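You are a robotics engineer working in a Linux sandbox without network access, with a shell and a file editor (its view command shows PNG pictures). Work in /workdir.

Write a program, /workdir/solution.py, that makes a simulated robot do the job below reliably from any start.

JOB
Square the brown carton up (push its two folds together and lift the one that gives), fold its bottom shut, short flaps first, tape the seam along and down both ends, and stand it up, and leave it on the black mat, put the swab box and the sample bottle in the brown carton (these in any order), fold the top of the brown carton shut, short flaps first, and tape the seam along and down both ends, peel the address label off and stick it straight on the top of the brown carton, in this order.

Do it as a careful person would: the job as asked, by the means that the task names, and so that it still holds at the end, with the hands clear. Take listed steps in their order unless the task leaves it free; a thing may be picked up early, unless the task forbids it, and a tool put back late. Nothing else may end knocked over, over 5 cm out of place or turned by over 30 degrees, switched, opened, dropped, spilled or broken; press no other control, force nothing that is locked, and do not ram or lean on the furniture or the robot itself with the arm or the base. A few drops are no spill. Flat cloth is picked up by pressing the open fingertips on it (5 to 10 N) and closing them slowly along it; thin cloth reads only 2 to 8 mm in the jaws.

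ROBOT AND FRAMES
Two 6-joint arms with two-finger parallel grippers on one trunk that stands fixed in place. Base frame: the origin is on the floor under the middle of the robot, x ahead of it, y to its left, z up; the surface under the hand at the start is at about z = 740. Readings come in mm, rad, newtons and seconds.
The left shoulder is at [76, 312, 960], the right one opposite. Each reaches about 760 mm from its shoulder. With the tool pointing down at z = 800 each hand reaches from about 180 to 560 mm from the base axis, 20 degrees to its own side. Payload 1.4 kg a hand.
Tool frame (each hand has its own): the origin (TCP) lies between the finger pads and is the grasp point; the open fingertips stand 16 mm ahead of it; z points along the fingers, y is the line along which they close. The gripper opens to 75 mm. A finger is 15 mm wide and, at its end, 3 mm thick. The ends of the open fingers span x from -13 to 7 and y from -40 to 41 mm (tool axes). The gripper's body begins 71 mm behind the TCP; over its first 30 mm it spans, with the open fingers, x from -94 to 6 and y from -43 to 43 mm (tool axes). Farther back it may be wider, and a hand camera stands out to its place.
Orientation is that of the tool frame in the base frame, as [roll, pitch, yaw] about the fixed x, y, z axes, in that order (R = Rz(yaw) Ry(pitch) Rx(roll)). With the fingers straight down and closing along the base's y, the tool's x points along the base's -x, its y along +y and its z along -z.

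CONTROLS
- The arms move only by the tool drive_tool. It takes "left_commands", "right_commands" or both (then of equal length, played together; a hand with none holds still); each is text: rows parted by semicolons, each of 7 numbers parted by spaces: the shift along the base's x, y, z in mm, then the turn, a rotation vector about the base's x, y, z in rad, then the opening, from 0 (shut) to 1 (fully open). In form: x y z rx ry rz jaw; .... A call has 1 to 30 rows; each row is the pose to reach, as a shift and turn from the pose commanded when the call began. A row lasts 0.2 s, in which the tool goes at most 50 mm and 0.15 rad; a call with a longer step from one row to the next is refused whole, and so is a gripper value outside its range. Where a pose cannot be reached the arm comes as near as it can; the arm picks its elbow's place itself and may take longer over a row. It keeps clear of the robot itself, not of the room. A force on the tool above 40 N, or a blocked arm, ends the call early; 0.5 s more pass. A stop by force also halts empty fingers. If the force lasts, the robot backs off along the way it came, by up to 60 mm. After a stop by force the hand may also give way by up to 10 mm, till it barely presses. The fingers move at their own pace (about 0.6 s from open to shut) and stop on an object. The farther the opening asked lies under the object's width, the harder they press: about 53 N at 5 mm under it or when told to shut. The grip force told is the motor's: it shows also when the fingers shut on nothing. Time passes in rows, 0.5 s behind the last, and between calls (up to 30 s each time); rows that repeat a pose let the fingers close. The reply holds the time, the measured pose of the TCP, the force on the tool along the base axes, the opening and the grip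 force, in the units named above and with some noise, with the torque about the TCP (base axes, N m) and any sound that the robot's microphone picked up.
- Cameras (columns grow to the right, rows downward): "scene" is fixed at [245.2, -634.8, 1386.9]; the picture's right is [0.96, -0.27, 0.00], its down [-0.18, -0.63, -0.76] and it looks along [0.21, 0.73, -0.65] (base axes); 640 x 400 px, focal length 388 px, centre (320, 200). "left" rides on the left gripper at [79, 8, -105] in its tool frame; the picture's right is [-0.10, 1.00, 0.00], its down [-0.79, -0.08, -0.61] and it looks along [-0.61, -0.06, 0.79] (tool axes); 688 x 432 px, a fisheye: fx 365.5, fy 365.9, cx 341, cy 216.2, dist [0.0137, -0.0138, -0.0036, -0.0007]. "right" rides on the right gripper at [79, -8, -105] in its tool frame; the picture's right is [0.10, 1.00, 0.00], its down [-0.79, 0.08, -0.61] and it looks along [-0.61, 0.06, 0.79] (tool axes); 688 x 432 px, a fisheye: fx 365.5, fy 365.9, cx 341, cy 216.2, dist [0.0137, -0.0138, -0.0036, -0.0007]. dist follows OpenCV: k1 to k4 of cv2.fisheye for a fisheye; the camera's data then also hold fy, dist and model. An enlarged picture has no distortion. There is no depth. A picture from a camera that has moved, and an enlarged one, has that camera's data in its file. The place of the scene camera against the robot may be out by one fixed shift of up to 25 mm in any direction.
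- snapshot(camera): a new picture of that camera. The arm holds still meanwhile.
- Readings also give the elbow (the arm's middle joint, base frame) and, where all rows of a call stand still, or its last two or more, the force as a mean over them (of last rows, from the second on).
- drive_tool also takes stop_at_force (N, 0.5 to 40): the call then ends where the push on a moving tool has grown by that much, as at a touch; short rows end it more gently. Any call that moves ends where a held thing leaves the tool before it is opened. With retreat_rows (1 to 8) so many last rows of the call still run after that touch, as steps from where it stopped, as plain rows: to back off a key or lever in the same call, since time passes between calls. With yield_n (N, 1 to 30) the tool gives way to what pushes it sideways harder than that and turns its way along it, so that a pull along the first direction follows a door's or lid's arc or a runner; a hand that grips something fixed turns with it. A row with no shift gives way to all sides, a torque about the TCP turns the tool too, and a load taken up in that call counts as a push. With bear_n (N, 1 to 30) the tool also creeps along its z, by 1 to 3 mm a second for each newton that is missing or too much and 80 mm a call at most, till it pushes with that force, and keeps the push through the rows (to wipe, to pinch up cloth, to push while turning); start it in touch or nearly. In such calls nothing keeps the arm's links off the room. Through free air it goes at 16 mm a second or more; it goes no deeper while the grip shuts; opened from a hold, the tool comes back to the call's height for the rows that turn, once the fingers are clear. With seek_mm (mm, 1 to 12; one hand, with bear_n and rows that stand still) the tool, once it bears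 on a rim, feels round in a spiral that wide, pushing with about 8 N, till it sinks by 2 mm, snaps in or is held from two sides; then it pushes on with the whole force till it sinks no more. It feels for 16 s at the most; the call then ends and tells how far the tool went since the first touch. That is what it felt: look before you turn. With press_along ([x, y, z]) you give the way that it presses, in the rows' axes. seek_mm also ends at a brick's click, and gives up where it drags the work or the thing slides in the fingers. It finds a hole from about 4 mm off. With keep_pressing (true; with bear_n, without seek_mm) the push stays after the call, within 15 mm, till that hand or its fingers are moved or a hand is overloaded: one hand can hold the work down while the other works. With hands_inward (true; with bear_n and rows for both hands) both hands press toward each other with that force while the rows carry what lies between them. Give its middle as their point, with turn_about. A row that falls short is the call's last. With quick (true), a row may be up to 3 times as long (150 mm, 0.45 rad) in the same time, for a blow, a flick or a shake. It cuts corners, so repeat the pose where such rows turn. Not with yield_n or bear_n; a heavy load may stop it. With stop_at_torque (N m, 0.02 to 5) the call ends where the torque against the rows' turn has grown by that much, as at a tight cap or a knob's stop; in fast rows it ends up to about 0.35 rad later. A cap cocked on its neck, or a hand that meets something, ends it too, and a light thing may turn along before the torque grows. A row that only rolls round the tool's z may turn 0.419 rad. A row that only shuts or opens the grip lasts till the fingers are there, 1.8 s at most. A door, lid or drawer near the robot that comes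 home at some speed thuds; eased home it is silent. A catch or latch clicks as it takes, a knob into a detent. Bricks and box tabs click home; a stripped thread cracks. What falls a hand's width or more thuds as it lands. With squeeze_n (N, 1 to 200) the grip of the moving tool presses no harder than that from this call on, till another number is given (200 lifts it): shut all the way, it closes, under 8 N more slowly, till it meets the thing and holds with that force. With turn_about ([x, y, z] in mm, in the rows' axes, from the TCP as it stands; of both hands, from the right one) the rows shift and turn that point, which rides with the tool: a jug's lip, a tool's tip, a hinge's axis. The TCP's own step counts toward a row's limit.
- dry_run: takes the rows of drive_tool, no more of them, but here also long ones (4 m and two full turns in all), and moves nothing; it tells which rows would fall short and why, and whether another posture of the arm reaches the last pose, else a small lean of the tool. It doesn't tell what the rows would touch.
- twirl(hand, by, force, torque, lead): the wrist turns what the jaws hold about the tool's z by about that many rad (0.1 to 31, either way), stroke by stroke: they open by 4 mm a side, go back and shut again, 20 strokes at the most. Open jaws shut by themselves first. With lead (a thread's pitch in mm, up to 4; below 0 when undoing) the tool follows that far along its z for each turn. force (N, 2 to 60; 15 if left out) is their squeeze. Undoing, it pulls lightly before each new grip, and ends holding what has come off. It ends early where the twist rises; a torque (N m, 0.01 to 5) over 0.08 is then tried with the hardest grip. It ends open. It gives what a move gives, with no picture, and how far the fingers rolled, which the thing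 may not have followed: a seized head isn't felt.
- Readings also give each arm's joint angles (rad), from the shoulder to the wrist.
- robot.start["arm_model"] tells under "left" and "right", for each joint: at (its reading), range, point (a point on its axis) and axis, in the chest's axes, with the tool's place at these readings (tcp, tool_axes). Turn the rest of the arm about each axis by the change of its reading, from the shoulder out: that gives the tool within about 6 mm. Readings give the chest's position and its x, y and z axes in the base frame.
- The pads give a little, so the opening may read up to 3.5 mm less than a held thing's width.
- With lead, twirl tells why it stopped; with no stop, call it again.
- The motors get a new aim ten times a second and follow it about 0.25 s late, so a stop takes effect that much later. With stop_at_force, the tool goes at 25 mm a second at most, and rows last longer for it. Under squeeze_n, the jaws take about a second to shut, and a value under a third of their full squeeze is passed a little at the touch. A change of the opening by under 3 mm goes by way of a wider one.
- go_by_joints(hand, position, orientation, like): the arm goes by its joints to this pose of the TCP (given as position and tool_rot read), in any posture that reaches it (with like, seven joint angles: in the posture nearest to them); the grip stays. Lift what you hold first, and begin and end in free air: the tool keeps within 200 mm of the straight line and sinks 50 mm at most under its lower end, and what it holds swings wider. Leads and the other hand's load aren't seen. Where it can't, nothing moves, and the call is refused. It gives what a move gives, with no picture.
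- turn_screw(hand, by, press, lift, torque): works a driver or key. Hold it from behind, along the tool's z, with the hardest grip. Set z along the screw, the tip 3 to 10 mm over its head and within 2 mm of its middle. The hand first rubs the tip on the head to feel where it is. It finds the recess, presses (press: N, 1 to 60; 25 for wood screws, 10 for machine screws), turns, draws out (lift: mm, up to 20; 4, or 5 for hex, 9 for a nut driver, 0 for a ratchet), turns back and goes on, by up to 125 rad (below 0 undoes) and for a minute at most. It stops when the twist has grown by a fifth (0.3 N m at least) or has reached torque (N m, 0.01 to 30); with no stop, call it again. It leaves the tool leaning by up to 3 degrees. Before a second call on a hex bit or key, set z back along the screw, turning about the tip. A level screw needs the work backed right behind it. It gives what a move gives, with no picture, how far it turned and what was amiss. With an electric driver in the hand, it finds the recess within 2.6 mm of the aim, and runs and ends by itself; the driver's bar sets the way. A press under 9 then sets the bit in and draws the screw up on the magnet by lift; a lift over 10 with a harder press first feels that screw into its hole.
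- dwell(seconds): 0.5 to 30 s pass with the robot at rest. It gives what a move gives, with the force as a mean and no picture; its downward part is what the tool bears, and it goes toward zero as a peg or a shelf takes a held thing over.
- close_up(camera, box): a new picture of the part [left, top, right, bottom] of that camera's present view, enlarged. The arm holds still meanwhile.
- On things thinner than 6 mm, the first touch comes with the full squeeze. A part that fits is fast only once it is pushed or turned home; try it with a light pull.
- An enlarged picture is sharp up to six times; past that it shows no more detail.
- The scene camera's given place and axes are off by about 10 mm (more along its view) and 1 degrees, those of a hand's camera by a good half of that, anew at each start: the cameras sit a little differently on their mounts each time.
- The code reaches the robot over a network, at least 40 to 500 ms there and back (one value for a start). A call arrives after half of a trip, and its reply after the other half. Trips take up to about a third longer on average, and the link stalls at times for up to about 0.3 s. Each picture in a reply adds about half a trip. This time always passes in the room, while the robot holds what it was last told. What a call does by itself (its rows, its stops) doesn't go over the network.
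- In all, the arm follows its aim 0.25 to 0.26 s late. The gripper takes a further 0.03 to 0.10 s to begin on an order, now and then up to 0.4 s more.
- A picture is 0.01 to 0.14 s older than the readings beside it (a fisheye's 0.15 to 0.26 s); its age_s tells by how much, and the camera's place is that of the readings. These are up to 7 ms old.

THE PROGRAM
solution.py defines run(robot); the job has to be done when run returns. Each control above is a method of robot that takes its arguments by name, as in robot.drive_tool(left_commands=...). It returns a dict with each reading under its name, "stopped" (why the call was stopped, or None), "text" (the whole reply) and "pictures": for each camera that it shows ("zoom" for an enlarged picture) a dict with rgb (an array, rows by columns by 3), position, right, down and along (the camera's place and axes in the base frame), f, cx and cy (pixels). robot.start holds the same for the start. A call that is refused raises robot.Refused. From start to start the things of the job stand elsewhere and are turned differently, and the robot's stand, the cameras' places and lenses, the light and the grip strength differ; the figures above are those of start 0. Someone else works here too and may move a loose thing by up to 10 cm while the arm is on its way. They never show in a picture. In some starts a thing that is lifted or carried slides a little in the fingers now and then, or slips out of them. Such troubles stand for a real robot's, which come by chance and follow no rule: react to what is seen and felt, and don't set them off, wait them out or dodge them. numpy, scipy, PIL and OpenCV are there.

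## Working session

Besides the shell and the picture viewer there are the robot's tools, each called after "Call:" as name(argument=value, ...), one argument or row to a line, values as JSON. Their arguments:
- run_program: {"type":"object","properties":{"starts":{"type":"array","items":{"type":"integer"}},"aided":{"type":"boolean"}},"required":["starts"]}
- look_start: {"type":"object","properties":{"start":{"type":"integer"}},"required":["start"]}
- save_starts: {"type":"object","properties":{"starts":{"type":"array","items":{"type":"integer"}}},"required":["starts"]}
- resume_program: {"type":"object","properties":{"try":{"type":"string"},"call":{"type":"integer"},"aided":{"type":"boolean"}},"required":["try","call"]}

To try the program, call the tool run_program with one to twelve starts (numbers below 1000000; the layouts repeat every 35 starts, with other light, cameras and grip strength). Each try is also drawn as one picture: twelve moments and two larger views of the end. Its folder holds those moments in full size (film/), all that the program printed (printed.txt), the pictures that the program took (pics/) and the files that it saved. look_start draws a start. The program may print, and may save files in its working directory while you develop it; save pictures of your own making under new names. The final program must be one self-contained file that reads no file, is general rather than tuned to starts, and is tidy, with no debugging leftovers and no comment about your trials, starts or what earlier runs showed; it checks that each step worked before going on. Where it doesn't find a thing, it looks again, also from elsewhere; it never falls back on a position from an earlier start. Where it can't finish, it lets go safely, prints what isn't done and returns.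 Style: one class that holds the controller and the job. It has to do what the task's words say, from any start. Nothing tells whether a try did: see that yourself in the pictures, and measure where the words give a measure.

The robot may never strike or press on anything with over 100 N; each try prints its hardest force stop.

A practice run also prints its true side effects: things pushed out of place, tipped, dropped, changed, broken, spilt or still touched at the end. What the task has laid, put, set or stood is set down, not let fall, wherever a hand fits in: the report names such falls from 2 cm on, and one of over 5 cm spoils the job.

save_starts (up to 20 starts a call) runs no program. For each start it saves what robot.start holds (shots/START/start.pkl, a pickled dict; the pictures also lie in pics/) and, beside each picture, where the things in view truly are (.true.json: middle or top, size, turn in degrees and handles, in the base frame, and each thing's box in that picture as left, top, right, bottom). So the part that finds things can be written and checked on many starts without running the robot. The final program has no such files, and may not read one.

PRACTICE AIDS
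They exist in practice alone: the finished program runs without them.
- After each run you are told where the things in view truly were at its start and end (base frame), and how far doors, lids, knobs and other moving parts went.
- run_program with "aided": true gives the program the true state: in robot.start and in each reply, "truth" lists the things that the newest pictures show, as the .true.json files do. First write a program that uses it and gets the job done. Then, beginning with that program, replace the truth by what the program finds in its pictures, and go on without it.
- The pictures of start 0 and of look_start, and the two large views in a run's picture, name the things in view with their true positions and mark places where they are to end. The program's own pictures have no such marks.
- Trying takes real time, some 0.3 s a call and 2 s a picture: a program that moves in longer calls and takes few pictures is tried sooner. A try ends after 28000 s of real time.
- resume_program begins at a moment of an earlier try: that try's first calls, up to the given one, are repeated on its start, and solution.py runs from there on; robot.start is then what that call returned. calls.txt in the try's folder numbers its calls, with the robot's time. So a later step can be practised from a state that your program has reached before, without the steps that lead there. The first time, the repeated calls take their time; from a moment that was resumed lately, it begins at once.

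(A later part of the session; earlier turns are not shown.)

Call:
run_program(
  starts=[6,24,25,26,27,28,29,30,31,32,33,34],
  aided=true,
)

```text
start 6: the program ran to its end; ended at 1241 s after 519 calls; force stops 0; side effects: none; picture: runs/099_start6/film.png
truly, at the start (base frame, mm): brown carton middle [321.0, 80.0, 744.0], turned -84.0 degrees; black mat top [335.0, 0.0, 742.0], turned -90.0 degrees; swab box middle [353.0, 259.0, 760.0], turned -20.0 degrees; brown carton inside top [277.0, 75.0, 815.0], turned -84.0 degrees; sample bottle middle [221.0, 312.0, 777.0], turned -179.0 degrees; address label middle [526.0, 285.0, 815.0], turned -92.0 degrees; brown carton back bottom flap middle [249.0, -68.0, 753.0], turned to 0.0 degrees (shut 90.0, open 0.0); brown carton back wall middle [335.0, -59.0, 753.0], turned to 178.0 degrees (shut 90.0, open 0.0); brown carton right bottom flap middle [256.0, -98.0, 746.0], turned to -0.0 degrees (shut 90.0, open 0.0); brown carton front bottom flap middle [235.0, 71.0, 744.0], turned to 0.0 degrees (shut 90.0, open 0.0); brown carton left bottom flap middle [236.0, 101.0, 750.0], turned to 0.0 degrees (shut 90.0, open 0.0); brown carton right wall middle [339.0, -90.0, 746.0], turned to 2.0 degrees (shut 90.0, open 0.0); brown carton left wall middle [318.0, 110.0, 750.0], turned to 2.0 degrees (shut 90.0, open 0.0); brown carton back top flap middle [421.0, -50.0, 753.0], turned to 0.0 degrees (shut 90.0, open 0.0); brown carton right top flap middle [420.0, -81.0, 746.0], turned to -0.0 degrees (shut 90.0, open 0.0); brown carton front top flap middle [407.0, 89.0, 744.0], turned to 0.0 degrees (shut 90.0, open 0.0)
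truly, at the end (base frame, mm): brown carton middle [470.0, -84.0, 794.0], turned -90.0 degrees; black mat top [335.0, 0.0, 742.0], turned -90.0 degrees; address label middle [396.0, -88.0, 847.0], turned 180.0 degrees; brown carton right top flap middle [398.0, -151.0, 841.0], turned to 90.3 degrees (shut 90.0, open 0.0); green tea towel middle [308.0, -476.0, 757.0]; brown carton right wall middle [399.0, -187.0, 794.0], turned to 89.2 degrees (shut 90.0, open 0.0); red tape gun middle [402.0, -287.0, 769.0], turned 15.0 degrees; brown carton back top flap middle [362.0, -86.0, 845.0], turned to 90.3 degrees (shut 90.0, open 0.0); brown carton back wall middle [326.0, -87.0, 794.0], turned to 90.8 degrees (shut 90.0, open 0.0); brown carton front top flap middle [434.0, -84.0, 845.0], turned to 90.3 degrees (shut 90.0, open 0.0); brown carton left top flap middle [398.0, -19.0, 841.0], turned to 90.0 degrees (shut 90.0, open 0.0); label feeder middle [552.0, 284.0, 777.0], turned -92.0 degrees; brown carton left wall middle [397.0, 17.0, 794.0], turned to 89.2 degrees (shut 90.0, open 0.0); red cloth middle [277.0, -662.0, 757.0]; blue cloth middle [434.0, -639.0, 757.0]
truly, parts that move: brown carton back bottom flap turns from 90 (shut) to 0 (open) degrees: 0 at the start, 0 to 90.4 on the way, 90 at the end; brown carton back wall turns from 90 (shut) to 0 (open) degrees: 178 at the start, 45 to 178 on the way, 90.8 at the end; brown carton right bottom flap turns from 90 (shut) to 0 (open) degrees: -0 at the start, -0 to 151.5 on the way, 89.7 at the end; brown carton front bottom flap turns from 90 (shut) to 0 (open) degrees: 0 at the start, 0 to 90.5 on the way, 90 at the end; brown carton left bottom flap turns from 90 (shut) to 0 (open) degrees: 0 at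 the start, 0 to 151 on the way, 89.7 at the end; brown carton right wall turns from 90 (shut) to 0 (open) degrees: 2 at the start, 2 to 135 on the way, 89.2 at the end; brown carton left wall turns from 90 (shut) to 0 (open) degrees: 2 at the start, 2 to 135 on the way, 89.2 at the end; brown carton back top flap turns from 90 (shut) to 0 (open) degrees: 0 at the start, 0 to 90.4 on the way, 90.3 at the end

start 24: the program ran to its end; ended at 1357 s after 622 calls; force stops 1, the hardest at 40 N; side effects: none; picture: runs/099_start24/film.png
truly, at the start (base frame, mm): brown carton middle [399.0, 90.0, 744.0], turned -98.0 degrees; black mat top [385.0, 50.0, 742.0], turned -90.0 degrees; swab box middle [399.0, 324.0, 760.0], turned 91.0 degrees; brown carton inside top [355.0, 97.0, 815.0], turned -98.0 degrees; sample bottle middle [316.0, 306.0, 777.0], turned -113.0 degrees; address label middle [488.0, 331.0, 815.0], turned -88.0 degrees; brown carton back bottom flap middle [293.0, -36.0, 753.0], turned to 0.0 degrees (shut 90.0, open 0.0); brown carton back wall middle [379.0, -48.0, 753.0], turned to 178.0 degrees (shut 90.0, open 0.0); brown carton front bottom flap middle [313.0, 103.0, 744.0], turned to 0.0 degrees (shut 90.0, open 0.0); brown carton left bottom flap middle [322.0, 132.0, 750.0], turned to 0.0 degrees (shut 90.0, open 0.0); brown carton left wall middle [403.0, 120.0, 750.0], turned to 2.0 degrees (shut 90.0, open 0.0); label feeder middle [514.0, 332.0, 777.0], turned -88.0 degrees; brown carton back top flap middle [464.0, -61.0, 753.0], turned to 0.0 degrees (shut 90.0, open 0.0); brown carton front top flap middle [484.0, 78.0, 744.0], turned to 0.0 degrees (shut 90.0, open 0.0); brown carton left top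 flap middle [485.0, 108.0, 750.0], turned to 0.0 degrees (shut 90.0, open 0.0); red tape gun middle [495.0, -274.0, 769.0], turned 3.0 degrees
truly, at the end (base frame, mm): brown carton middle [510.0, -6.0, 794.0], turned -84.0 degrees; black mat top [385.0, 50.0, 742.0], turned -90.0 degrees; address label middle [437.0, -21.0, 847.0], turned -174.0 degrees; green tea towel middle [358.0, -426.0, 757.0]; brown carton right top flap middle [444.0, -83.0, 841.0], turned to 90.5 degrees (shut 90.0, open 0.0); label feeder middle [514.0, 332.0, 777.0], turned -88.0 degrees; brown carton right wall middle [449.0, -118.0, 794.0], turned to 87.2 degrees (shut 90.0, open 0.0); brown carton left wall middle [428.0, 84.0, 794.0], turned to 87.2 degrees (shut 90.0, open 0.0); red tape gun middle [497.0, -274.0, 769.0], turned 4.0 degrees; brown carton left top flap middle [433.0, 49.0, 841.0], turned to 90.0 degrees (shut 90.0, open 0.0); brown carton back top flap middle [403.0, -24.0, 845.0], turned to 90.3 degrees (shut 90.0, open 0.0); red cloth middle [327.0, -612.0, 757.0]; brown carton back wall middle [367.0, -27.0, 794.0], turned to 92.8 degrees (shut 90.0, open 0.0); brown carton front top flap middle [474.0, -10.0, 845.0], turned to 90.3 degrees (shut 90.0, open 0.0); blue cloth middle [484.0, -589.0, 757.0]
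truly, parts that move: brown carton back bottom flap turns from 90 (shut) to 0 (open) degrees: 0 at the start, 0 to 90.3 on the way, 90 at the end; brown carton back wall turns from 90 (shut) to 0 (open) degrees: 178 at the start, 46.5 to 178 on the way, 92.8 at the end; brown carton front bottom flap turns from 90 (shut) to 0 (open) degrees: 0 at the start, 0 to 90.4 on the way, 90 at the end; brown carton left bottom flap turns from 90 (shut) to 0 (open) degrees: 0 at the start, -0.2 to 148.5 on the way, 89.7 at the end; brown carton left wall turns from 90 (shut) to 0 (open) degrees: 2 at the start, 2 to 133.5 on the way, 87.2 at the end; brown carton back top flap turns from 90 (shut) to 0 (open) degrees: 0 at the start, 0 to 90.4 on the way, 90.3 at the end; brown carton front top flap turns from 90 (shut) to 0 (open) degrees: 0 at the start, -1 to 90.4 on the way, 90.3 at the end; brown carton left top flap turns from 90 (shut) to 0 (open) degrees: 0 at the start, -1.2 to 136.3 on the way, 90 at the end

start 25: the program ran to its end; ended at 1456 s after 609 calls; force stops 0; side effects: none; picture: runs/099_start25/film.png
truly, at the start (base frame, mm): brown carton middle [453.0, -125.0, 744.0], turned -79.0 degrees; black mat top [485.0, -150.0, 742.0], turned -90.0 degrees; swab box middle [427.0, 145.0, 760.0], turned -136.0 degrees; brown carton inside top [410.0, -133.0, 815.0], turned -79.0 degrees; sample bottle middle [659.0, -56.0, 777.0], turned -168.0 degrees; address label middle [604.0, 120.0, 815.0], turned -102.0 degrees; brown carton front bottom flap middle [369.0, -141.0, 744.0], turned to 0.0 degrees (shut 90.0, open 0.0); brown carton left bottom flap middle [367.0, -111.0, 750.0], turned to 0.0 degrees (shut 90.0, open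 0.0); brown carton back bottom flap middle [396.0, -279.0, 753.0], turned to 0.0 degrees (shut 90.0, open 0.0); brown carton right bottom flap middle [405.0, -307.0, 746.0], turned to -0.0 degrees (shut 90.0, open 0.0); brown carton left wall middle [448.0, -95.0, 750.0], turned to 2.0 degrees (shut 90.0, open 0.0); brown carton back wall middle [480.0, -262.0, 753.0], turned to 178.0 degrees (shut 90.0, open 0.0); brown carton right wall middle [486.0, -292.0, 746.0], turned to 2.0 degrees (shut 90.0, open 0.0); brown carton left top flap middle [529.0, -79.0, 750.0], turned to 0.0 degrees (shut 90.0, open 0.0); brown carton front top flap middle [538.0, -108.0, 744.0], turned to 0.0 degrees (shut 90.0, open 0.0); brown carton back top flap middle [565.0, -245.0, 753.0], turned to 0.0 degrees (shut 90.0, open 0.0)
truly, at the end (base frame, mm): brown carton middle [512.0, -70.0, 794.0], turned -86.0 degrees; black mat top [485.0, -150.0, 742.0], turned -90.0 degrees; address label middle [439.0, -80.0, 847.0], turned -175.0 degrees; brown carton right top flap middle [444.0, -145.0, 841.0], turned to 90.0 degrees (shut 90.0, open 0.0); brown carton right wall middle [448.0, -180.0, 794.0], turned to 87.2 degrees (shut 90.0, open 0.0); brown carton back top flap middle [405.0, -85.0, 845.0], turned to 90.3 degrees (shut 90.0, open 0.0); brown carton back wall middle [369.0, -87.0, 794.0], turned to 92.8 degrees (shut 90.0, open 0.0); brown carton front top flap middle [476.0, -73.0, 845.0], turned to 90.3 degrees (shut 90.0, open 0.0); red tape gun middle [512.0, -435.0, 769.0], turned 10.0 degrees; brown carton left top flap middle [437.0, -13.0, 841.0], turned to 90.0 degrees (shut 90.0, open 0.0); brown carton left wall middle [433.0, 23.0, 794.0], turned to 87.2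 degrees (shut 90.0, open 0.0); green tea towel middle [458.0, -626.0, 757.0]
truly, parts that move: brown carton front bottom flap turns from 90 (shut) to 0 (open) degrees: 0 at the start, 0 to 90.4 on the way, 90 at the end; brown carton left bottom flap turns from 90 (shut) to 0 (open) degrees: 0 at the start, 0 to 150.4 on the way, 89.7 at the end; brown carton back bottom flap turns from 90 (shut) to 0 (open) degrees: 0 at the start, 0 to 90.3 on the way, 90 at the end; brown carton right bottom flap turns from 90 (shut) to 0 (open) degrees: -0 at the start, -0 to 150.9 on the way, 89.7 at the end; brown carton left wall turns from 90 (shut) to 0 (open) degrees: 2 at the start, 2 to 135 on the way, 87.2 at the end; brown carton back wall turns from 90 (shut) to 0 (open) degrees: 178 at the start, 45 to 178 on the way, 92.8 at the end; brown carton right wall turns from 90 (shut) to 0 (open) degrees: 2 at the start, 2 to 135 on the way, 87.2 at the end; brown carton left top flap turns from 90 (shut) to 0 (open) degrees: 0 at the start, -1.5 to 136.4 on the way, 90 at the end

start 26: the program ran to its end; ended at 1234 s after 584 calls; force stops 1, the hardest at 44 N; side effects: none; picture: runs/099_start26/film.png
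truly, at the start (base frame, mm): brown carton middle [343.0, -55.0, 744.0], turned 26.0 degrees; black mat top [335.0, -50.0, 742.0], turned -90.0 degrees; swab box middle [361.0, 213.0, 760.0], turned 72.0 degrees; brown carton inside top [362.0, -96.0, 815.0], turned 26.0 degrees; sample bottle middle [252.0, 272.0, 777.0], turned -164.0 degrees; address label middle [469.0, 233.0, 815.0], turned -91.0 degrees; brown carton left bottom flap middle [351.0, -143.0, 750.0], turned to 0.0 degrees (shut 90.0, open 0.0); brown carton left wall middle [315.0, -68.0, 750.0], turned to 2.0 degrees (shut 90.0, open 0.0); brown carton front bottom flap middle [380.0, -133.0, 744.0], turned to 0.0 degrees (shut 90.0, open 0.0); brown carton left top flap middle [280.0, 6.0, 750.0], turned to 0.0 degrees (shut 90.0, open 0.0); brown carton front top flap middle [305.0, 22.0, 744.0], turned to 0.0 degrees (shut 90.0, open 0.0); brown carton back top flap middle [431.0, 83.0, 753.0], turned to 0.0 degrees (shut 90.0, open 0.0); brown carton back bottom flap middle [506.0, -73.0, 753.0], turned to 0.0 degrees (shut 90.0, open 0.0); brown carton back wall middle [469.0, 5.0, 753.0], turned to 178.0 degrees (shut 90.0, open 0.0); brown carton right top flap middle [460.0, 93.0, 746.0], turned to -0.0 degrees (shut 90.0, open 0.0); red tape gun middle [362.0, -352.0, 769.0], turned 8.0 degrees
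truly, at the end (base frame, mm): brown carton middle [470.0, -42.0, 794.0], turned -85.0 degrees; black mat top [335.0, -50.0, 742.0], turned -90.0 degrees; address label middle [396.0, -52.0, 847.0], turned -174.0 degrees; red tape gun middle [356.0, -352.0, 769.0], turned 9.0 degrees; green tea towel middle [308.0, -526.0, 757.0]; brown carton right top flap middle [403.0, -116.0, 841.0], turned to 90.0 degrees (shut 90.0, open 0.0); brown carton right wall middle [406.0, -152.0, 794.0], turned to 87.9 degrees (shut 90.0, open 0.0); brown carton back top flap middle [363.0, -56.0, 845.0], turned to 90.3 degrees (shut 90.0, open 0.0); brown carton back wall middle [327.0, -59.0, 794.0], turned to 92.1 degrees (shut 90.0, open 0.0); label feeder middle [495.0, 232.0, 777.0], turned -91.0 degrees; brown carton front top flap middle [434.0, -45.0, 845.0], turned to 90.3 degrees (shut 90.0, open 0.0); brown carton left wall middle [390.0, 51.0, 794.0], turned to 87.9 degrees (shut 90.0, open 0.0); brown carton left top flap middle [394.0, 16.0, 841.0], turned to 90.0 degrees (shut 90.0, open 0.0); red cloth middle [277.0, -712.0, 757.0]
truly, parts that move: brown carton left bottom flap turns from 90 (shut) to 0 (open) degrees: 0 at the start, 0 to 150.8 on the way, 89.7 at the end; brown carton left wall turns from 90 (shut) to 0 (open) degrees: 2 at the start, 2 to 135 on the way, 87.9 at the end; brown carton front bottom flap turns from 90 (shut) to 0 (open) degrees: 0 at the start, 0 to 90.4 on the way, 90 at the end; brown carton left top flap turns from 90 (shut) to 0 (open) degrees: 0 at the start, 0 to 136.4 on the way, 90 at the end; brown carton front top flap turns from 90 (shut) to 0 (open) degrees: 0 at the start, -2.6 to 90.5 on the way, 90.3 at the end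; brown carton back top flap turns from 90 (shut) to 0 (open) degrees: 0 at the start, 0 to 90.4 on the way, 90.3 at the end; brown carton back bottom flap turns from 90 (shut) to 0 (open) degrees: 0 at the start, 0 to 90.3 on the way, 90 at the end; brown carton back wall turns from 90 (shut) to 0 (open) degrees: 178 at the start, 45 to 178 on the way, 92.1 at the end

start 27: the program ran to its end; ended at 1075 s after 523 calls; force stops 0; side effects: none; picture: runs/099_start27/film.png
truly, at the start (base frame, mm): brown carton middle [474.0, -26.0, 744.0], turned -79.0 degrees; black mat top [435.0, -50.0, 742.0], turned -90.0 degrees; swab box middle [466.0, 238.0, 760.0], turned -100.0 degrees; brown carton inside top [431.0, -35.0, 815.0], turned -79.0 degrees; sample bottle middle [342.0, 246.0, 777.0], turned 4.0 degrees; address label middle [560.0, 222.0, 815.0], turned -101.0 degrees; brown carton left bottom flap middle [388.0, -13.0, 750.0], turned to 0.0 degrees (shut 90.0, open 0.0); brown carton front bottom flap middle [390.0, -43.0, 744.0], turned to 0.0 degrees (shut 90.0, open 0.0); brown carton back bottom flap middle [417.0, -180.0, 753.0], turned to 0.0 degrees (shut 90.0, open 0.0); brown carton left wall middle [468.0, 3.0, 750.0], turned to 2.0 degrees (shut 90.0, open 0.0); brown carton back wall middle [502.0, -163.0, 753.0], turned to 178.0 degrees (shut 90.0, open 0.0); label feeder middle [586.0, 217.0, 777.0], turned -101.0 degrees; brown carton left top flap middle [549.0, 19.0, 750.0], turned to 0.0 degrees (shut 90.0, open 0.0); brown carton front top flap middle [559.0, -9.0, 744.0], turned to 0.0 degrees (shut 90.0, open 0.0); brown carton back top flap middle [586.0, -147.0, 753.0], turned to 0.0 degrees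 (shut 90.0, open 0.0); red tape gun middle [464.0, -350.0, 769.0], turned 10.0 degrees
truly, at the end (base frame, mm): brown carton middle [520.0, -47.0, 794.0], turned -83.0 degrees; address label middle [450.0, -60.0, 847.0], turned -173.0 degrees; red tape gun middle [460.0, -349.0, 769.0], turned 12.0 degrees; brown carton right top flap middle [457.0, -123.0, 840.0], turned to 92.5 degrees (shut 90.0, open 0.0); brown carton right wall middle [462.0, -158.0, 794.0], turned to 89.4 degrees (shut 90.0, open 0.0); brown carton back top flap middle [413.0, -62.0, 845.0], turned to 90.4 degrees (shut 90.0, open 0.0); green tea towel middle [408.0, -526.0, 757.0]; brown carton back wall middle [378.0, -67.0, 794.0], turned to 90.6 degrees (shut 90.0, open 0.0); brown carton front top flap middle [485.0, -52.0, 845.0], turned to 90.3 degrees (shut 90.0, open 0.0); brown carton left wall middle [436.0, 44.0, 794.0], turned to 89.4 degrees (shut 90.0, open 0.0); brown carton left top flap middle [441.0, 9.0, 841.0], turned to 90.9 degrees (shut 90.0, open 0.0); label feeder middle [586.0, 217.0, 777.0], turned -101.0 degrees
truly, parts that move: brown carton left bottom flap turns from 90 (shut) to 0 (open) degrees: 0 at the start, 0 to 151.5 on the way, 89.7 at the end; brown carton front bottom flap turns from 90 (shut) to 0 (open) degrees: 0 at the start, 0 to 90.4 on the way, 90 at the end; brown carton back bottom flap turns from 90 (shut) to 0 (open) degrees: 0 at the start, 0 to 90.3 on the way, 90 at the end; brown carton left wall turns from 90 (shut) to 0 (open) degrees: 2 at the start, 2 to 135 on the way, 89.4 at the end; brown carton back wall turns from 90 (shut) to 0 (open) degrees: 178 at the start, 45 to 178 on the way, 90.6 at the end; brown carton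 left top flap turns from 90 (shut) to 0 (open) degrees: 0 at the start, -1.4 to 136.3 on the way, 90.9 at the end; brown carton front top flap turns from 90 (shut) to 0 (open) degrees: 0 at the start, -0.9 to 90.5 on the way, 90.3 at the end; brown carton back top flap turns from 90 (shut) to 0 (open) degrees: 0 at the start, 0 to 90.5 on the way, 90.4 at the end

start 28: the program ran to its end; ended at 1857 s after 811 calls; force stops 0; side effects: none; picture: runs/099_start28/film.png
truly, at the start (base frame, mm): brown carton middle [430.0, 120.0, 744.0], turned -90.0 degrees; black mat top [435.0, 50.0, 742.0], turned -90.0 degrees; swab box middle [359.0, 333.0, 760.0], turned 9.0 degrees; brown carton inside top [385.0, 120.0, 815.0], turned -90.0 degrees; sample bottle middle [486.0, 370.0, 777.0], turned -50.0 degrees; address label middle [590.0, 325.0, 815.0], turned -90.0 degrees; brown carton back bottom flap middle [344.0, -20.0, 753.0], turned to 0.0 degrees (shut 90.0, open 0.0); brown carton right bottom flap middle [348.0, -50.0, 746.0], turned to -0.0 degrees (shut 90.0, open 0.0); brown carton front bottom flap middle [344.0, 120.0, 744.0], turned to 0.0 degrees (shut 90.0, open 0.0); brown carton left bottom flap middle [348.0, 150.0, 750.0], turned to 0.0 degrees (shut 90.0, open 0.0); brown carton back wall middle [430.0, -20.0, 753.0], turned to 178.0 degrees (shut 90.0, open 0.0); brown carton right wall middle [430.0, -50.0, 746.0], turned to 2.0 degrees (shut 90.0, open 0.0); brown carton left wall middle [430.0, 150.0, 750.0], turned to 2.0 degrees (shut 90.0, open 0.0); brown carton back top flap middle [516.0, -20.0, 753.0], turned to 0.0 degrees (shut 90.0, open 0.0); brown carton right top flap middle [512.0, -50.0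, 746.0], turned to -0.0 degrees (shut 90.0, open 0.0); brown carton front top flap middle [516.0, 120.0, 744.0], turned to 0.0 degrees (shut 90.0, open 0.0)
truly, at the end (base frame, mm): brown carton middle [523.0, -17.0, 794.0], turned -82.0 degrees; black mat top [435.0, 50.0, 742.0], turned -90.0 degrees; address label middle [451.0, -30.0, 847.0], turned -171.0 degrees; green tea towel middle [408.0, -426.0, 757.0]; red tape gun middle [461.0, -246.0, 769.0], turned 11.0 degrees; brown carton right top flap middle [461.0, -94.0, 840.0], turned to 91.7 degrees (shut 90.0, open 0.0); brown carton right wall middle [466.0, -129.0, 794.0], turned to 88.6 degrees (shut 90.0, open 0.0); brown carton back top flap middle [417.0, -35.0, 845.0], turned to 90.4 degrees (shut 90.0, open 0.0); brown carton back wall middle [381.0, -39.0, 794.0], turned to 91.4 degrees (shut 90.0, open 0.0); brown carton left wall middle [438.0, 73.0, 794.0], turned to 88.6 degrees (shut 90.0, open 0.0); brown carton left top flap middle [444.0, 38.0, 841.0], turned to 90.5 degrees (shut 90.0, open 0.0); red cloth middle [377.0, -612.0, 757.0]; brown carton front top flap middle [488.0, -22.0, 845.0], turned to 90.3 degrees (shut 90.0, open 0.0); label feeder middle [616.0, 325.0, 777.0], turned -90.0 degrees
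truly, parts that move: brown carton back bottom flap turns from 90 (shut) to 0 (open) degrees: 0 at the start, 0 to 90.4 on the way, 90 at the end; brown carton right bottom flap turns from 90 (shut) to 0 (open) degrees: -0 at the start, -0 to 149.6 on the way, 89.7 at the end; brown carton front bottom flap turns from 90 (shut) to 0 (open) degrees: 0 at the start, 0 to 90.4 on the way, 90 at the end; brown carton left bottom flap turns from 90 (shut) to 0 (open) degrees: 0 at the start, 0 to 152 on the way, 89.7 at the end; brown carton back wall turns from 90 (shut) to 0 (open) degrees: 178 at the start, 45 to 178 on the way, 91.4 at the end; brown carton right wall turns from 90 (shut) to 0 (open) degrees: 2 at the start, 2 to 135 on the way, 88.6 at the end; brown carton left wall turns from 90 (shut) to 0 (open) degrees: 2 at the start, 2 to 135 on the way, 88.6 at the end; brown carton back top flap turns from 90 (shut) to 0 (open) degrees: 0 at the start, 0 to 90.5 on the way, 90.4 at the end

start 29: the program ran to its end; ended at 1121 s after 528 calls; force stops 0; side effects: none; picture: runs/099_start29/film.png
truly, at the start (base frame, mm): brown carton middle [396.0, 10.0, 744.0], turned -107.0 degrees; black mat top [385.0, -50.0, 742.0], turned -90.0 degrees; swab box middle [442.0, 225.0, 760.0], turned -18.0 degrees; brown carton inside top [354.0, 23.0, 815.0], turned -107.0 degrees; sample bottle middle [315.0, 227.0, 777.0], turned -132.0 degrees; address label middle [554.0, 223.0, 815.0], turned -88.0 degrees; brown carton back bottom flap middle [272.0, -98.0, 753.0], turned to 0.0 degrees (shut 90.0, open 0.0); brown carton right bottom flap middle [267.0, -128.0, 746.0], turned to -0.0 degrees (shut 90.0, open 0.0); brown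 carton back wall middle [355.0, -124.0, 753.0], turned to 178.0 degrees (shut 90.0, open 0.0); brown carton right wall middle [346.0, -153.0, 746.0], turned to 2.0 degrees (shut 90.0, open 0.0); brown carton front bottom flap middle [314.0, 35.0, 744.0], turned to 0.0 degrees (shut 90.0, open 0.0); brown carton left bottom flap middle [326.0, 63.0, 750.0], turned to 0.0 degrees (shut 90.0, open 0.0); brown carton left wall middle [405.0, 39.0, 750.0], turned to 2.0 degrees (shut 90.0, open 0.0); brown carton back top flap middle [437.0, -149.0, 753.0], turned to 0.0 degrees (shut 90.0, open 0.0); brown carton right top flap middle [425.0, -177.0, 746.0], turned to -0.0 degrees (shut 90.0, open 0.0); brown carton front top flap middle [479.0, -16.0, 744.0], turned to 0.0 degrees (shut 90.0, open 0.0)
truly, at the end (base frame, mm): black mat top [385.0, -50.0, 742.0], turned -90.0 degrees; address label middle [432.0, -74.0, 847.0], turned -177.0 degrees; red tape gun middle [423.0, -347.0, 769.0], turned 15.0 degrees; brown carton right top flap middle [436.0, -135.0, 841.0], turned to 90.1 degrees (shut 90.0, open 0.0); brown carton right wall middle [437.0, -171.0, 794.0], turned to 90.1 degrees (shut 90.0, open 0.0); green tea towel middle [358.0, -526.0, 757.0]; brown carton back top flap middle [397.0, -71.0, 845.0], turned to 90.3 degrees (shut 90.0, open 0.0); brown carton back wall middle [361.0, -72.0, 794.0], turned to 89.9 degrees (shut 90.0, open 0.0); brown carton front top flap middle [469.0, -68.0, 845.0], turned to 90.2 degrees (shut 90.0, open 0.0); brown carton left wall middle [429.0, 32.0, 794.0], turned to 90.1 degrees (shut 90.0, open 0.0); brown carton left top flap middle [430.0, -3.0, 841.0], turned to 90.0 degrees (shut 90.0, open 0.0); label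 feeder middle [580.0, 223.0, 777.0], turned -88.0 degrees
truly, parts that move: brown carton back bottom flap turns from 90 (shut) to 0 (open) degrees: 0 at the start, -1.3 to 90.4 on the way, 90 at the end; brown carton right bottom flap turns from 90 (shut) to 0 (open) degrees: -0 at the start, -0 to 151.7 on the way, 89.7 at the end; brown carton back wall turns from 90 (shut) to 0 (open) degrees: 178 at the start, 45 to 178 on the way, 89.9 at the end; brown carton right wall turns from 90 (shut) to 0 (open) degrees: 2 at the start, 2 to 135 on the way, 90.1 at the end; brown carton front bottom flap turns from 90 (shut) to 0 (open) degrees: 0 at the start, -1.4 to 90.5 on the way, 90 at the end; brown carton left bottom flap turns from 90 (shut) to 0 (open) degrees: 0 at the start, 0 to 152.2 on the way, 89.7 at the end; brown carton left wall turns from 90 (shut) to 0 (open) degrees: 2 at the start, 2 to 135 on the way, 90.1 at the end; brown carton back top flap turns from 90 (shut) to 0 (open) degrees: 0 at the start, -1 to 90.4 on the way, 90.3 at the end

start 30: the program ran to its end; ended at 470 s after 232 calls; force stops 0; side effects: none; picture: runs/099_start30/film.png
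truly, at the start (base frame, mm): brown carton middle [461.0, -11.0, 744.0], turned -104.0 degrees; black mat top [435.0, -50.0, 742.0], turned -90.0 degrees; swab box middle [462.0, 241.0, 760.0], turned 83.0 degrees; brown carton inside top [418.0, -1.0, 815.0], turned -104.0 degrees; sample bottle middle [314.0, 211.0, 777.0], turned -89.0 degrees; address label middle [565.0, 225.0, 815.0], turned -98.0 degrees; brown carton back bottom flap middle [344.0, -127.0, 753.0], turned to 0.0 degrees (shut 90.0, open 0.0); brown carton right bottom flap middle [341.0, -157.0, 746.0], turned to -0.0 degrees (shut 90.0, open 0.0); brown carton front bottom flap middle [377.0, 9.0, 744.0], turned to 0.0 degrees (shut 90.0, open 0.0); brown carton left bottom flap middle [388.0, 38.0, 750.0], turned to 0.0 degrees (shut 90.0, open 0.0); brown carton back wall middle [428.0, -147.0, 753.0], turned to 178.0 degrees (shut 90.0, open 0.0); brown carton right wall middle [421.0, -177.0, 746.0], turned to 2.0 degrees (shut 90.0, open 0.0); brown carton left wall middle [468.0, 18.0, 750.0], turned to 2.0 degrees (shut 90.0, open 0.0); brown carton back top flap middle [512.0, -168.0, 753.0], turned to 0.0 degrees (shut 90.0, open 0.0); brown carton right top flap middle [501.0, -196.0, 746.0], turned to -0.0 degrees (shut 90.0, open 0.0); brown carton front top flap middle [545.0, -32.0, 744.0], turned to 0.0 degrees (shut 90.0, open 0.0)
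truly, at the end (base frame, mm): brown carton middle [400.0, -63.0, 863.0], turned -84.0 degrees; swab box middle [437.0, 258.0, 760.0], turned 82.0 degrees; brown carton inside top [471.0, -56.0, 908.0], turned -84.0 degrees; sample bottle middle [314.0, 211.0, 777.0], turned -89.0 degrees; address label middle [565.0, 225.0, 815.0], turned -98.0 degrees; brown carton right wall middle [482.0, -160.0, 863.0], turned to 87.8 degrees (shut 90.0, open 0.0); brown carton right bottom flap middle [479.0, -124.0, 911.0], turned to 89.4 degrees (shut 90.0, open 0.0); brown carton front bottom flap middle [428.0, -60.0, 936.0], turned to 52.3 degrees (shut 90.0, open 0.0); green tea towel middle [408.0, -526.0, 757.0]; brown carton right top flap middle [482.0, -159.0, 781.0], turned to 0.3 degrees (shut 90.0, open 0.0); brown carton front top flap middle [399.0, -63.0, 777.0], turned to -0.4 degrees (shut 90.0, open 0.0); brown carton left wall middle [461.0, 43.0, 863.0], turned to 87.8 degrees (shut 90.0, open 0.0); brown carton back bottom flap middle [515.0, -56.0, 936.0], turned to 52.3 degrees (shut 90.0, open 0.0); brown carton left bottom flap middle [463.0, 7.0, 910.0], turned to 90.1 degrees (shut 90.0, open 0.0); red tape gun middle [589.0, -410.0, 769.0], turned 86.0 degrees; brown carton left top flap middle [461.0, 43.0, 781.0], turned to 0.0 degrees (shut 90.0, open 0.0)
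truly, parts that move: brown carton back bottom flap turns from 90 (shut) to 0 (open) degrees: 0 at the start, 0 to 90.3 on the way, 52.3 at the end; brown carton right bottom flap turns from 90 (shut) to 0 (open) degrees: -0 at the start, -0 to 149.9 on the way, 89.4 at the end; brown carton front bottom flap turns from 90 (shut) to 0 (open) degrees: 0 at the start, 0 to 90.3 on the way, 52.3 at the end; brown carton left bottom flap turns from 90 (shut) to 0 (open) degrees: 0 at the start, 0 to 151.1 on the way, 90.1 at the end; brown carton back wall turns from 90 (shut) to 0 (open) degrees: 178 at the start, 45 to 178 on the way, 92.2 at the end; brown carton right wall turns from 90 (shut) to 0 (open) degrees: 2 at the start, 2 to 135 on the way, 87.8 at the end; brown carton left wall turns from 90 (shut) to 0 (open) degrees: 2 at the start, 2 to 135 on the way, 87.8 at the end; brown carton back top flap turns from 90 (shut) to 0 (open) degrees: 0 at the start, 0 to 3 on the way, 1.8 at the end

start 31: the program ran to its end; ended at 1417 s after 686 calls; force stops 0; side effects: none; picture: runs/099_start31/film.png
truly, at the start (base frame, mm): brown carton middle [325.0, 64.0, 744.0], turned -89.0 degrees; black mat top [335.0, 50.0, 742.0], turned -90.0 degrees; swab box middle [420.0, 348.0, 760.0], turned -89.0 degrees; brown carton inside top [281.0, 63.0, 815.0], turned -89.0 degrees; sample bottle middle [231.0, 352.0, 777.0], turned -145.0 degrees; address label middle [519.0, 306.0, 815.0], turned -81.0 degrees; brown carton back bottom flap middle [242.0, -78.0, 753.0], turned to 0.0 degrees (shut 90.0, open 0.0); brown carton back wall middle [329.0, -76.0, 753.0], turned to 178.0 degrees (shut 90.0, open 0.0); brown carton front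 bottom flap middle [239.0, 62.0, 744.0], turned to 0.0 degrees (shut 90.0, open 0.0); brown carton left bottom flap middle [242.0, 92.0, 750.0], turned to 0.0 degrees (shut 90.0, open 0.0); brown carton left wall middle [324.0, 94.0, 750.0], turned to 2.0 degrees (shut 90.0, open 0.0); brown carton back top flap middle [415.0, -74.0, 753.0], turned to 0.0 degrees (shut 90.0, open 0.0); brown carton front top flap middle [411.0, 66.0, 744.0], turned to 0.0 degrees (shut 90.0, open 0.0); brown carton left top flap middle [407.0, 96.0, 750.0], turned to 0.0 degrees (shut 90.0, open 0.0); red tape gun middle [371.0, -248.0, 769.0], turned 14.0 degrees; label feeder middle [545.0, 310.0, 777.0], turned -81.0 degrees
truly, at the end (base frame, mm): brown carton middle [460.0, -24.0, 794.0], turned -87.0 degrees; black mat top [335.0, 50.0, 742.0], turned -90.0 degrees; sample bottle middle [352.0, -33.0, 783.0], turned -137.0 degrees; address label middle [519.0, 306.0, 815.0], turned -81.0 degrees; red tape gun middle [243.0, -210.0, 770.0], turned 123.0 degrees; green tea towel middle [308.0, -426.0, 757.0]; brown carton right top flap middle [390.0, -97.0, 841.0], turned to 89.5 degrees (shut 90.0, open 0.0); brown carton right wall middle [394.0, -132.0, 794.0], turned to 87.2 degrees (shut 90.0, open 0.0); brown carton back top flap middle [345.0, -36.0, 867.0], turned to 52.4 degrees (shut 90.0, open 0.0); brown carton left wall middle [383.0, 71.0, 794.0], turned to 87.2 degrees (shut 90.0, open 0.0); brown carton back wall middle [317.0, -38.0, 794.0], turned to 92.8 degrees (shut 90.0, open 0.0); brown carton left top flap middle [387.0, 36.0, 842.0], turned to 88.7 degrees (shut 90.0, open 0.0); red cloth middle [277.0, -612.0, 757.0]; brown carton right bottom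 flap middle [390.0, -97.0, 747.0], turned to 89.7 degrees (shut 90.0, open 0.0); brown carton front top flap middle [432.0, -25.0, 866.0], turned to 53.2 degrees (shut 90.0, open 0.0); label feeder middle [545.0, 310.0, 777.0], turned -81.0 degrees
truly, parts that move: brown carton back bottom flap turns from 90 (shut) to 0 (open) degrees: 0 at the start, 0 to 90.3 on the way, 90.1 at the end; brown carton back wall turns from 90 (shut) to 0 (open) degrees: 178 at the start, 45 to 178 on the way, 92.8 at the end; brown carton front bottom flap turns from 90 (shut) to 0 (open) degrees: 0 at the start, 0 to 90.4 on the way, 90.1 at the end; brown carton left bottom flap turns from 90 (shut) to 0 (open) degrees: 0 at the start, 0 to 148.8 on the way, 89.7 at the end; brown carton left wall turns from 90 (shut) to 0 (open) degrees: 2 at the start, 2 to 135 on the way, 87.2 at the end; brown carton back top flap turns from 90 (shut) to 0 (open) degrees: 0 at the start, -1 to 90.3 on the way, 52.4 at the end; brown carton front top flap turns from 90 (shut) to 0 (open) degrees: 0 at the start, -1.7 to 90.4 on the way, 53.2 at the end; brown carton left top flap turns from 90 (shut) to 0 (open) degrees: 0 at the start, 0 to 136.5 on the way, 88.7 at the end

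start 32: the program ran to its end; ended at 1330 s after 581 calls; force stops 0; side effects: none; picture: runs/099_start32/film.png
truly, at the start (base frame, mm): black mat top [485.0, 0.0, 742.0], turned -90.0 degrees; swab box middle [470.0, 242.0, 760.0], turned -171.0 degrees; brown carton inside top [435.0, 70.0, 815.0], turned -90.0 degrees; sample bottle middle [677.0, 172.0, 777.0], turned -76.0 degrees; address label middle [640.0, 275.0, 815.0], turned -90.0 degrees; brown carton back bottom flap middle [394.0, -70.0, 753.0], turned to 0.0 degrees (shut 90.0, open 0.0); brown carton right bottom flap middle [398.0, -100.0, 746.0], turned to -0.0 degrees (shut 90.0, open 0.0); brown carton front bottom flap middle [394.0, 70.0, 744.0], turned to 0.0 degrees (shut 90.0, open 0.0); brown carton back wall middle [480.0, -70.0, 753.0], turned to 178.0 degrees (shut 90.0, open 0.0); brown carton left bottom flap middle [398.0, 100.0, 750.0], turned to 0.0 degrees (shut 90.0, open 0.0); brown carton right wall middle [480.0, -100.0, 746.0], turned to 2.0 degrees (shut 90.0, open 0.0); brown carton left wall middle [480.0, 100.0, 750.0], turned to 2.0 degrees (shut 90.0, open 0.0); brown carton back top flap middle [566.0, -70.0, 753.0], turned to 0.0 degrees (shut 90.0, open 0.0); brown carton left top flap middle [562.0, 100.0, 750.0], turned to 0.0 degrees (shut 90.0, open 0.0); brown carton front top flap middle [566.0, 70.0, 744.0], turned to 0.0 degrees (shut 90.0, open 0.0); red tape gun middle [514.0, -296.0, 769.0], turned 10.0 degrees
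truly, at the end (base frame, mm): brown carton middle [508.0, -35.0, 794.0], turned -83.0 degrees; address label middle [437.0, -50.0, 847.0], turned -172.0 degrees; brown carton right top flap middle [444.0, -112.0, 841.0], turned to 90.9 degrees (shut 90.0, open 0.0); brown carton right wall middle [450.0, -147.0, 794.0], turned to 87.7 degrees (shut 90.0, open 0.0); brown carton back top flap middle [402.0, -53.0, 845.0], turned to 90.3 degrees (shut 90.0, open 0.0); green tea towel middle [458.0, -476.0, 757.0]; brown carton back wall middle [366.0, -58.0, 794.0], turned to 92.3 degrees (shut 90.0, open 0.0); red tape gun middle [509.0, -298.0, 769.0], turned 10.0 degrees; brown carton left wall middle [424.0, 55.0, 794.0], turned to 87.7 degrees (shut 90.0, open 0.0); brown carton left top flap middle [430.0, 20.0, 841.0], turned to 90.0 degrees (shut 90.0, open 0.0); brown carton front top flap middle [473.0, -39.0, 845.0], turned to 90.3 degrees (shut 90.0, open 0.0)
truly, parts that move: brown carton back bottom flap turns from 90 (shut) to 0 (open) degrees: 0 at the start, 0 to 90.3 on the way, 90 at the end; brown carton right bottom flap turns from 90 (shut) to 0 (open) degrees: -0 at the start, -0 to 150.4 on the way, 89.7 at the end; brown carton front bottom flap turns from 90 (shut) to 0 (open) degrees: 0 at the start, 0 to 90.4 on the way, 90 at the end; brown carton back wall turns from 90 (shut) to 0 (open) degrees: 178 at the start, 45 to 178 on the way, 92.3 at the end; brown carton left bottom flap turns from 90 (shut) to 0 (open) degrees: 0 at the start, 0 to 150.9 on the way, 89.7 at the end; brown carton right wall turns from 90 (shut) to 0 (open) degrees: 2 at the start, 2 to 135 on the way, 87.7 at the end; brown carton left wall turns from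 90 (shut) to 0 (open) degrees: 2 at the start, 2 to 135 on the way, 87.7 at the end; brown carton back top flap turns from 90 (shut) to 0 (open) degrees: 0 at the start, 0 to 90.4 on the way, 90.3 at the end

start 33: the program ran to its end; ended at 1062 s after 500 calls; force stops 0; side effects: none; picture: runs/099_start33/film.png
truly, at the start (base frame, mm): brown carton middle [480.0, -30.0, 744.0], turned -90.0 degrees; black mat top [485.0, -100.0, 742.0], turned -90.0 degrees; swab box middle [502.0, 192.0, 760.0], turned -168.0 degrees; brown carton inside top [435.0, -30.0, 815.0], turned -90.0 degrees; sample bottle middle [380.0, 238.0, 777.0], turned -66.0 degrees; address label middle [640.0, 175.0, 815.0], turned -90.0 degrees; brown carton back bottom flap middle [394.0, -170.0, 753.0], turned to 0.0 degrees (shut 90.0, open 0.0); brown carton front bottom flap middle [394.0, -30.0, 744.0], turned to 0.0 degrees (shut 90.0, open 0.0); brown carton left bottom flap middle [398.0, 0.0, 750.0], turned to 0.0 degrees (shut 90.0, open 0.0); brown carton right bottom flap middle [398.0, -200.0, 746.0], turned to -0.0 degrees (shut 90.0, open 0.0); brown carton back wall middle [480.0, -170.0, 753.0], turned to 178.0 degrees (shut 90.0, open 0.0); brown carton left wall middle [480.0, 0.0, 750.0], turned to 2.0 degrees (shut 90.0, open 0.0); brown carton right wall middle [480.0, -200.0, 746.0], turned to 2.0 degrees (shut 90.0, open 0.0); brown carton back top flap middle [566.0, -170.0, 753.0], turned to 0.0 degrees (shut 90.0, open 0.0); brown carton front top flap middle [566.0, -30.0, 744.0], turned to 0.0 degrees (shut 90.0, open 0.0); brown carton left top flap middle [562.0, 0.0, 750.0], turned to 0.0 degrees (shut 90.0, open 0.0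)
truly, at the end (base frame, mm): brown carton middle [532.0, -55.0, 794.0], turned -85.0 degrees; address label middle [460.0, -69.0, 847.0], turned -175.0 degrees; brown carton right top flap middle [467.0, -128.0, 840.0], turned to 91.9 degrees (shut 90.0, open 0.0); brown carton right wall middle [470.0, -163.0, 794.0], turned to 89.5 degrees (shut 90.0, open 0.0); brown carton back top flap middle [425.0, -66.0, 845.0], turned to 90.4 degrees (shut 90.0, open 0.0); brown carton back wall middle [389.0, -69.0, 794.0], turned to 90.5 degrees (shut 90.0, open 0.0); red tape gun middle [510.0, -393.0, 769.0], turned 11.0 degrees; brown carton front top flap middle [497.0, -58.0, 845.0], turned to 90.3 degrees (shut 90.0, open 0.0); green tea towel middle [458.0, -576.0, 757.0]; brown carton left wall middle [451.0, 39.0, 794.0], turned to 89.5 degrees (shut 90.0, open 0.0); brown carton left top flap middle [455.0, 4.0, 841.0], turned to 90.5 degrees (shut 90.0, open 0.0)
truly, parts that move: brown carton back bottom flap turns from 90 (shut) to 0 (open) degrees: 0 at the start, 0 to 90.3 on the way, 90 at the end; brown carton front bottom flap turns from 90 (shut) to 0 (open) degrees: 0 at the start, 0 to 90.4 on the way, 90 at the end; brown carton left bottom flap turns from 90 (shut) to 0 (open) degrees: 0 at the start, 0 to 149.7 on the way, 89.7 at the end; brown carton right bottom flap turns from 90 (shut) to 0 (open) degrees: -0 at the start, -0 to 151 on the way, 89.7 at the end; brown carton back wall turns from 90 (shut) to 0 (open) degrees: 178 at the start, 45 to 178 on the way, 90.5 at the end; brown carton left wall turns from 90 (shut) to 0 (open) degrees: 2 at the start, 2 to 135 on the way, 89.5 at the end; brown carton right wall turns from 90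 (shut) to 0 (open) degrees: 2 at the start, 2 to 135 on the way, 89.5 at the end; brown carton back top flap turns from 90 (shut) to 0 (open) degrees: 0 at the start, -0.3 to 90.5 on the way, 90.4 at the end

start 34: the program ran to its end; ended at 1396 s after 621 calls; force stops 0; side effects: none; picture: runs/099_start34/film.png
truly, at the start (base frame, mm): black mat top [485.0, 50.0, 742.0], turned -90.0 degrees; swab box middle [510.0, 328.0, 760.0], turned 146.0 degrees; brown carton inside top [496.0, 139.0, 815.0], turned -97.0 degrees; sample bottle middle [389.0, 319.0, 777.0], turned -112.0 degrees; address label middle [635.0, 328.0, 815.0], turned -87.0 degrees; brown carton back bottom flap middle [438.0, 5.0, 753.0], turned to 0.0 degrees (shut 90.0, open 0.0); brown carton right bottom flap middle [438.0, -25.0, 746.0], turned to -0.0 degrees (shut 90.0, open 0.0); brown carton back wall middle [524.0, -5.0, 753.0], turned to 178.0 degrees (shut 90.0, open 0.0); brown carton right wall middle [520.0, -35.0, 746.0], turned to 2.0 degrees (shut 90.0, open 0.0); brown carton front bottom flap middle [454.0, 144.0, 744.0], turned to 0.0 degrees (shut 90.0, open 0.0); brown carton left bottom flap middle [462.0, 174.0, 750.0], turned to 0.0 degrees (shut 90.0, open 0.0); brown carton right top flap middle [602.0, -44.0, 746.0], turned to -0.0 degrees (shut 90.0, open 0.0); brown carton left wall middle [544.0, 164.0, 750.0], turned to 2.0 degrees (shut 90.0, open 0.0); brown carton back top flap middle [609.0, -15.0, 753.0], turned to 0.0 degrees (shut 90.0, open 0.0); red tape gun middle [523.0, -268.0, 769.0], turned 6.0 degrees; brown carton front top flap middle [626.0, 124.0, 744.0], turned to 0.0 degrees (shut 90.0, open 0.0)
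truly, at the end (base frame, mm): brown carton middle [521.0, -8.0, 794.0], turned -84.0 degrees; address label middle [447.0, -18.0, 847.0], turned -173.0 degrees; green tea towel middle [458.0, -426.0, 757.0]; brown carton right top flap middle [456.0, -83.0, 840.0], turned to 92.1 degrees (shut 90.0, open 0.0); brown carton right wall middle [460.0, -118.0, 794.0], turned to 88.8 degrees (shut 90.0, open 0.0); brown carton left wall middle [438.0, 84.0, 794.0], turned to 88.8 degrees (shut 90.0, open 0.0); brown carton left top flap middle [443.0, 49.0, 841.0], turned to 90.0 degrees (shut 90.0, open 0.0); brown carton back top flap middle [414.0, -22.0, 845.0], turned to 90.3 degrees (shut 90.0, open 0.0); brown carton back wall middle [378.0, -26.0, 794.0], turned to 91.2 degrees (shut 90.0, open 0.0); red tape gun middle [518.0, -269.0, 769.0], turned 7.0 degrees; red cloth middle [427.0, -612.0, 757.0]; brown carton front top flap middle [485.0, -12.0, 845.0], turned to 90.3 degrees (shut 90.0, open 0.0)
truly, parts that move: brown carton back bottom flap turns from 90 (shut) to 0 (open) degrees: 0 at the start, 0 to 90.3 on the way, 90 at the end; brown carton right bottom flap turns from 90 (shut) to 0 (open) degrees: -0 at the start, -0 to 149.9 on the way, 89.7 at the end; brown carton back wall turns from 90 (shut) to 0 (open) degrees: 178 at the start, 45 to 178 on the way, 91.2 at the end; brown carton right wall turns from 90 (shut) to 0 (open) degrees: 2 at the start, 2 to 135 on the way, 88.8 at the end; brown carton front bottom flap turns from 90 (shut) to 0 (open) degrees: 0 at the start, 0 to 90.4 on the way, 90 at the end; brown carton left bottom flap turns from 90 (shut) to 0 (open) degrees: 0 at the start, 0 to 146.3 on the way, 89.7 at the end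; brown carton right top flap turns from 90 (shut) to 0 (open) degrees: -0 at the start, -0 to 152.2 on the way, 92.1 at the end; brown carton left wall turns from 90 (shut) to 0 (open) degrees: 2 at the start, 2 to 135 on the way, 88.8 at the end
```

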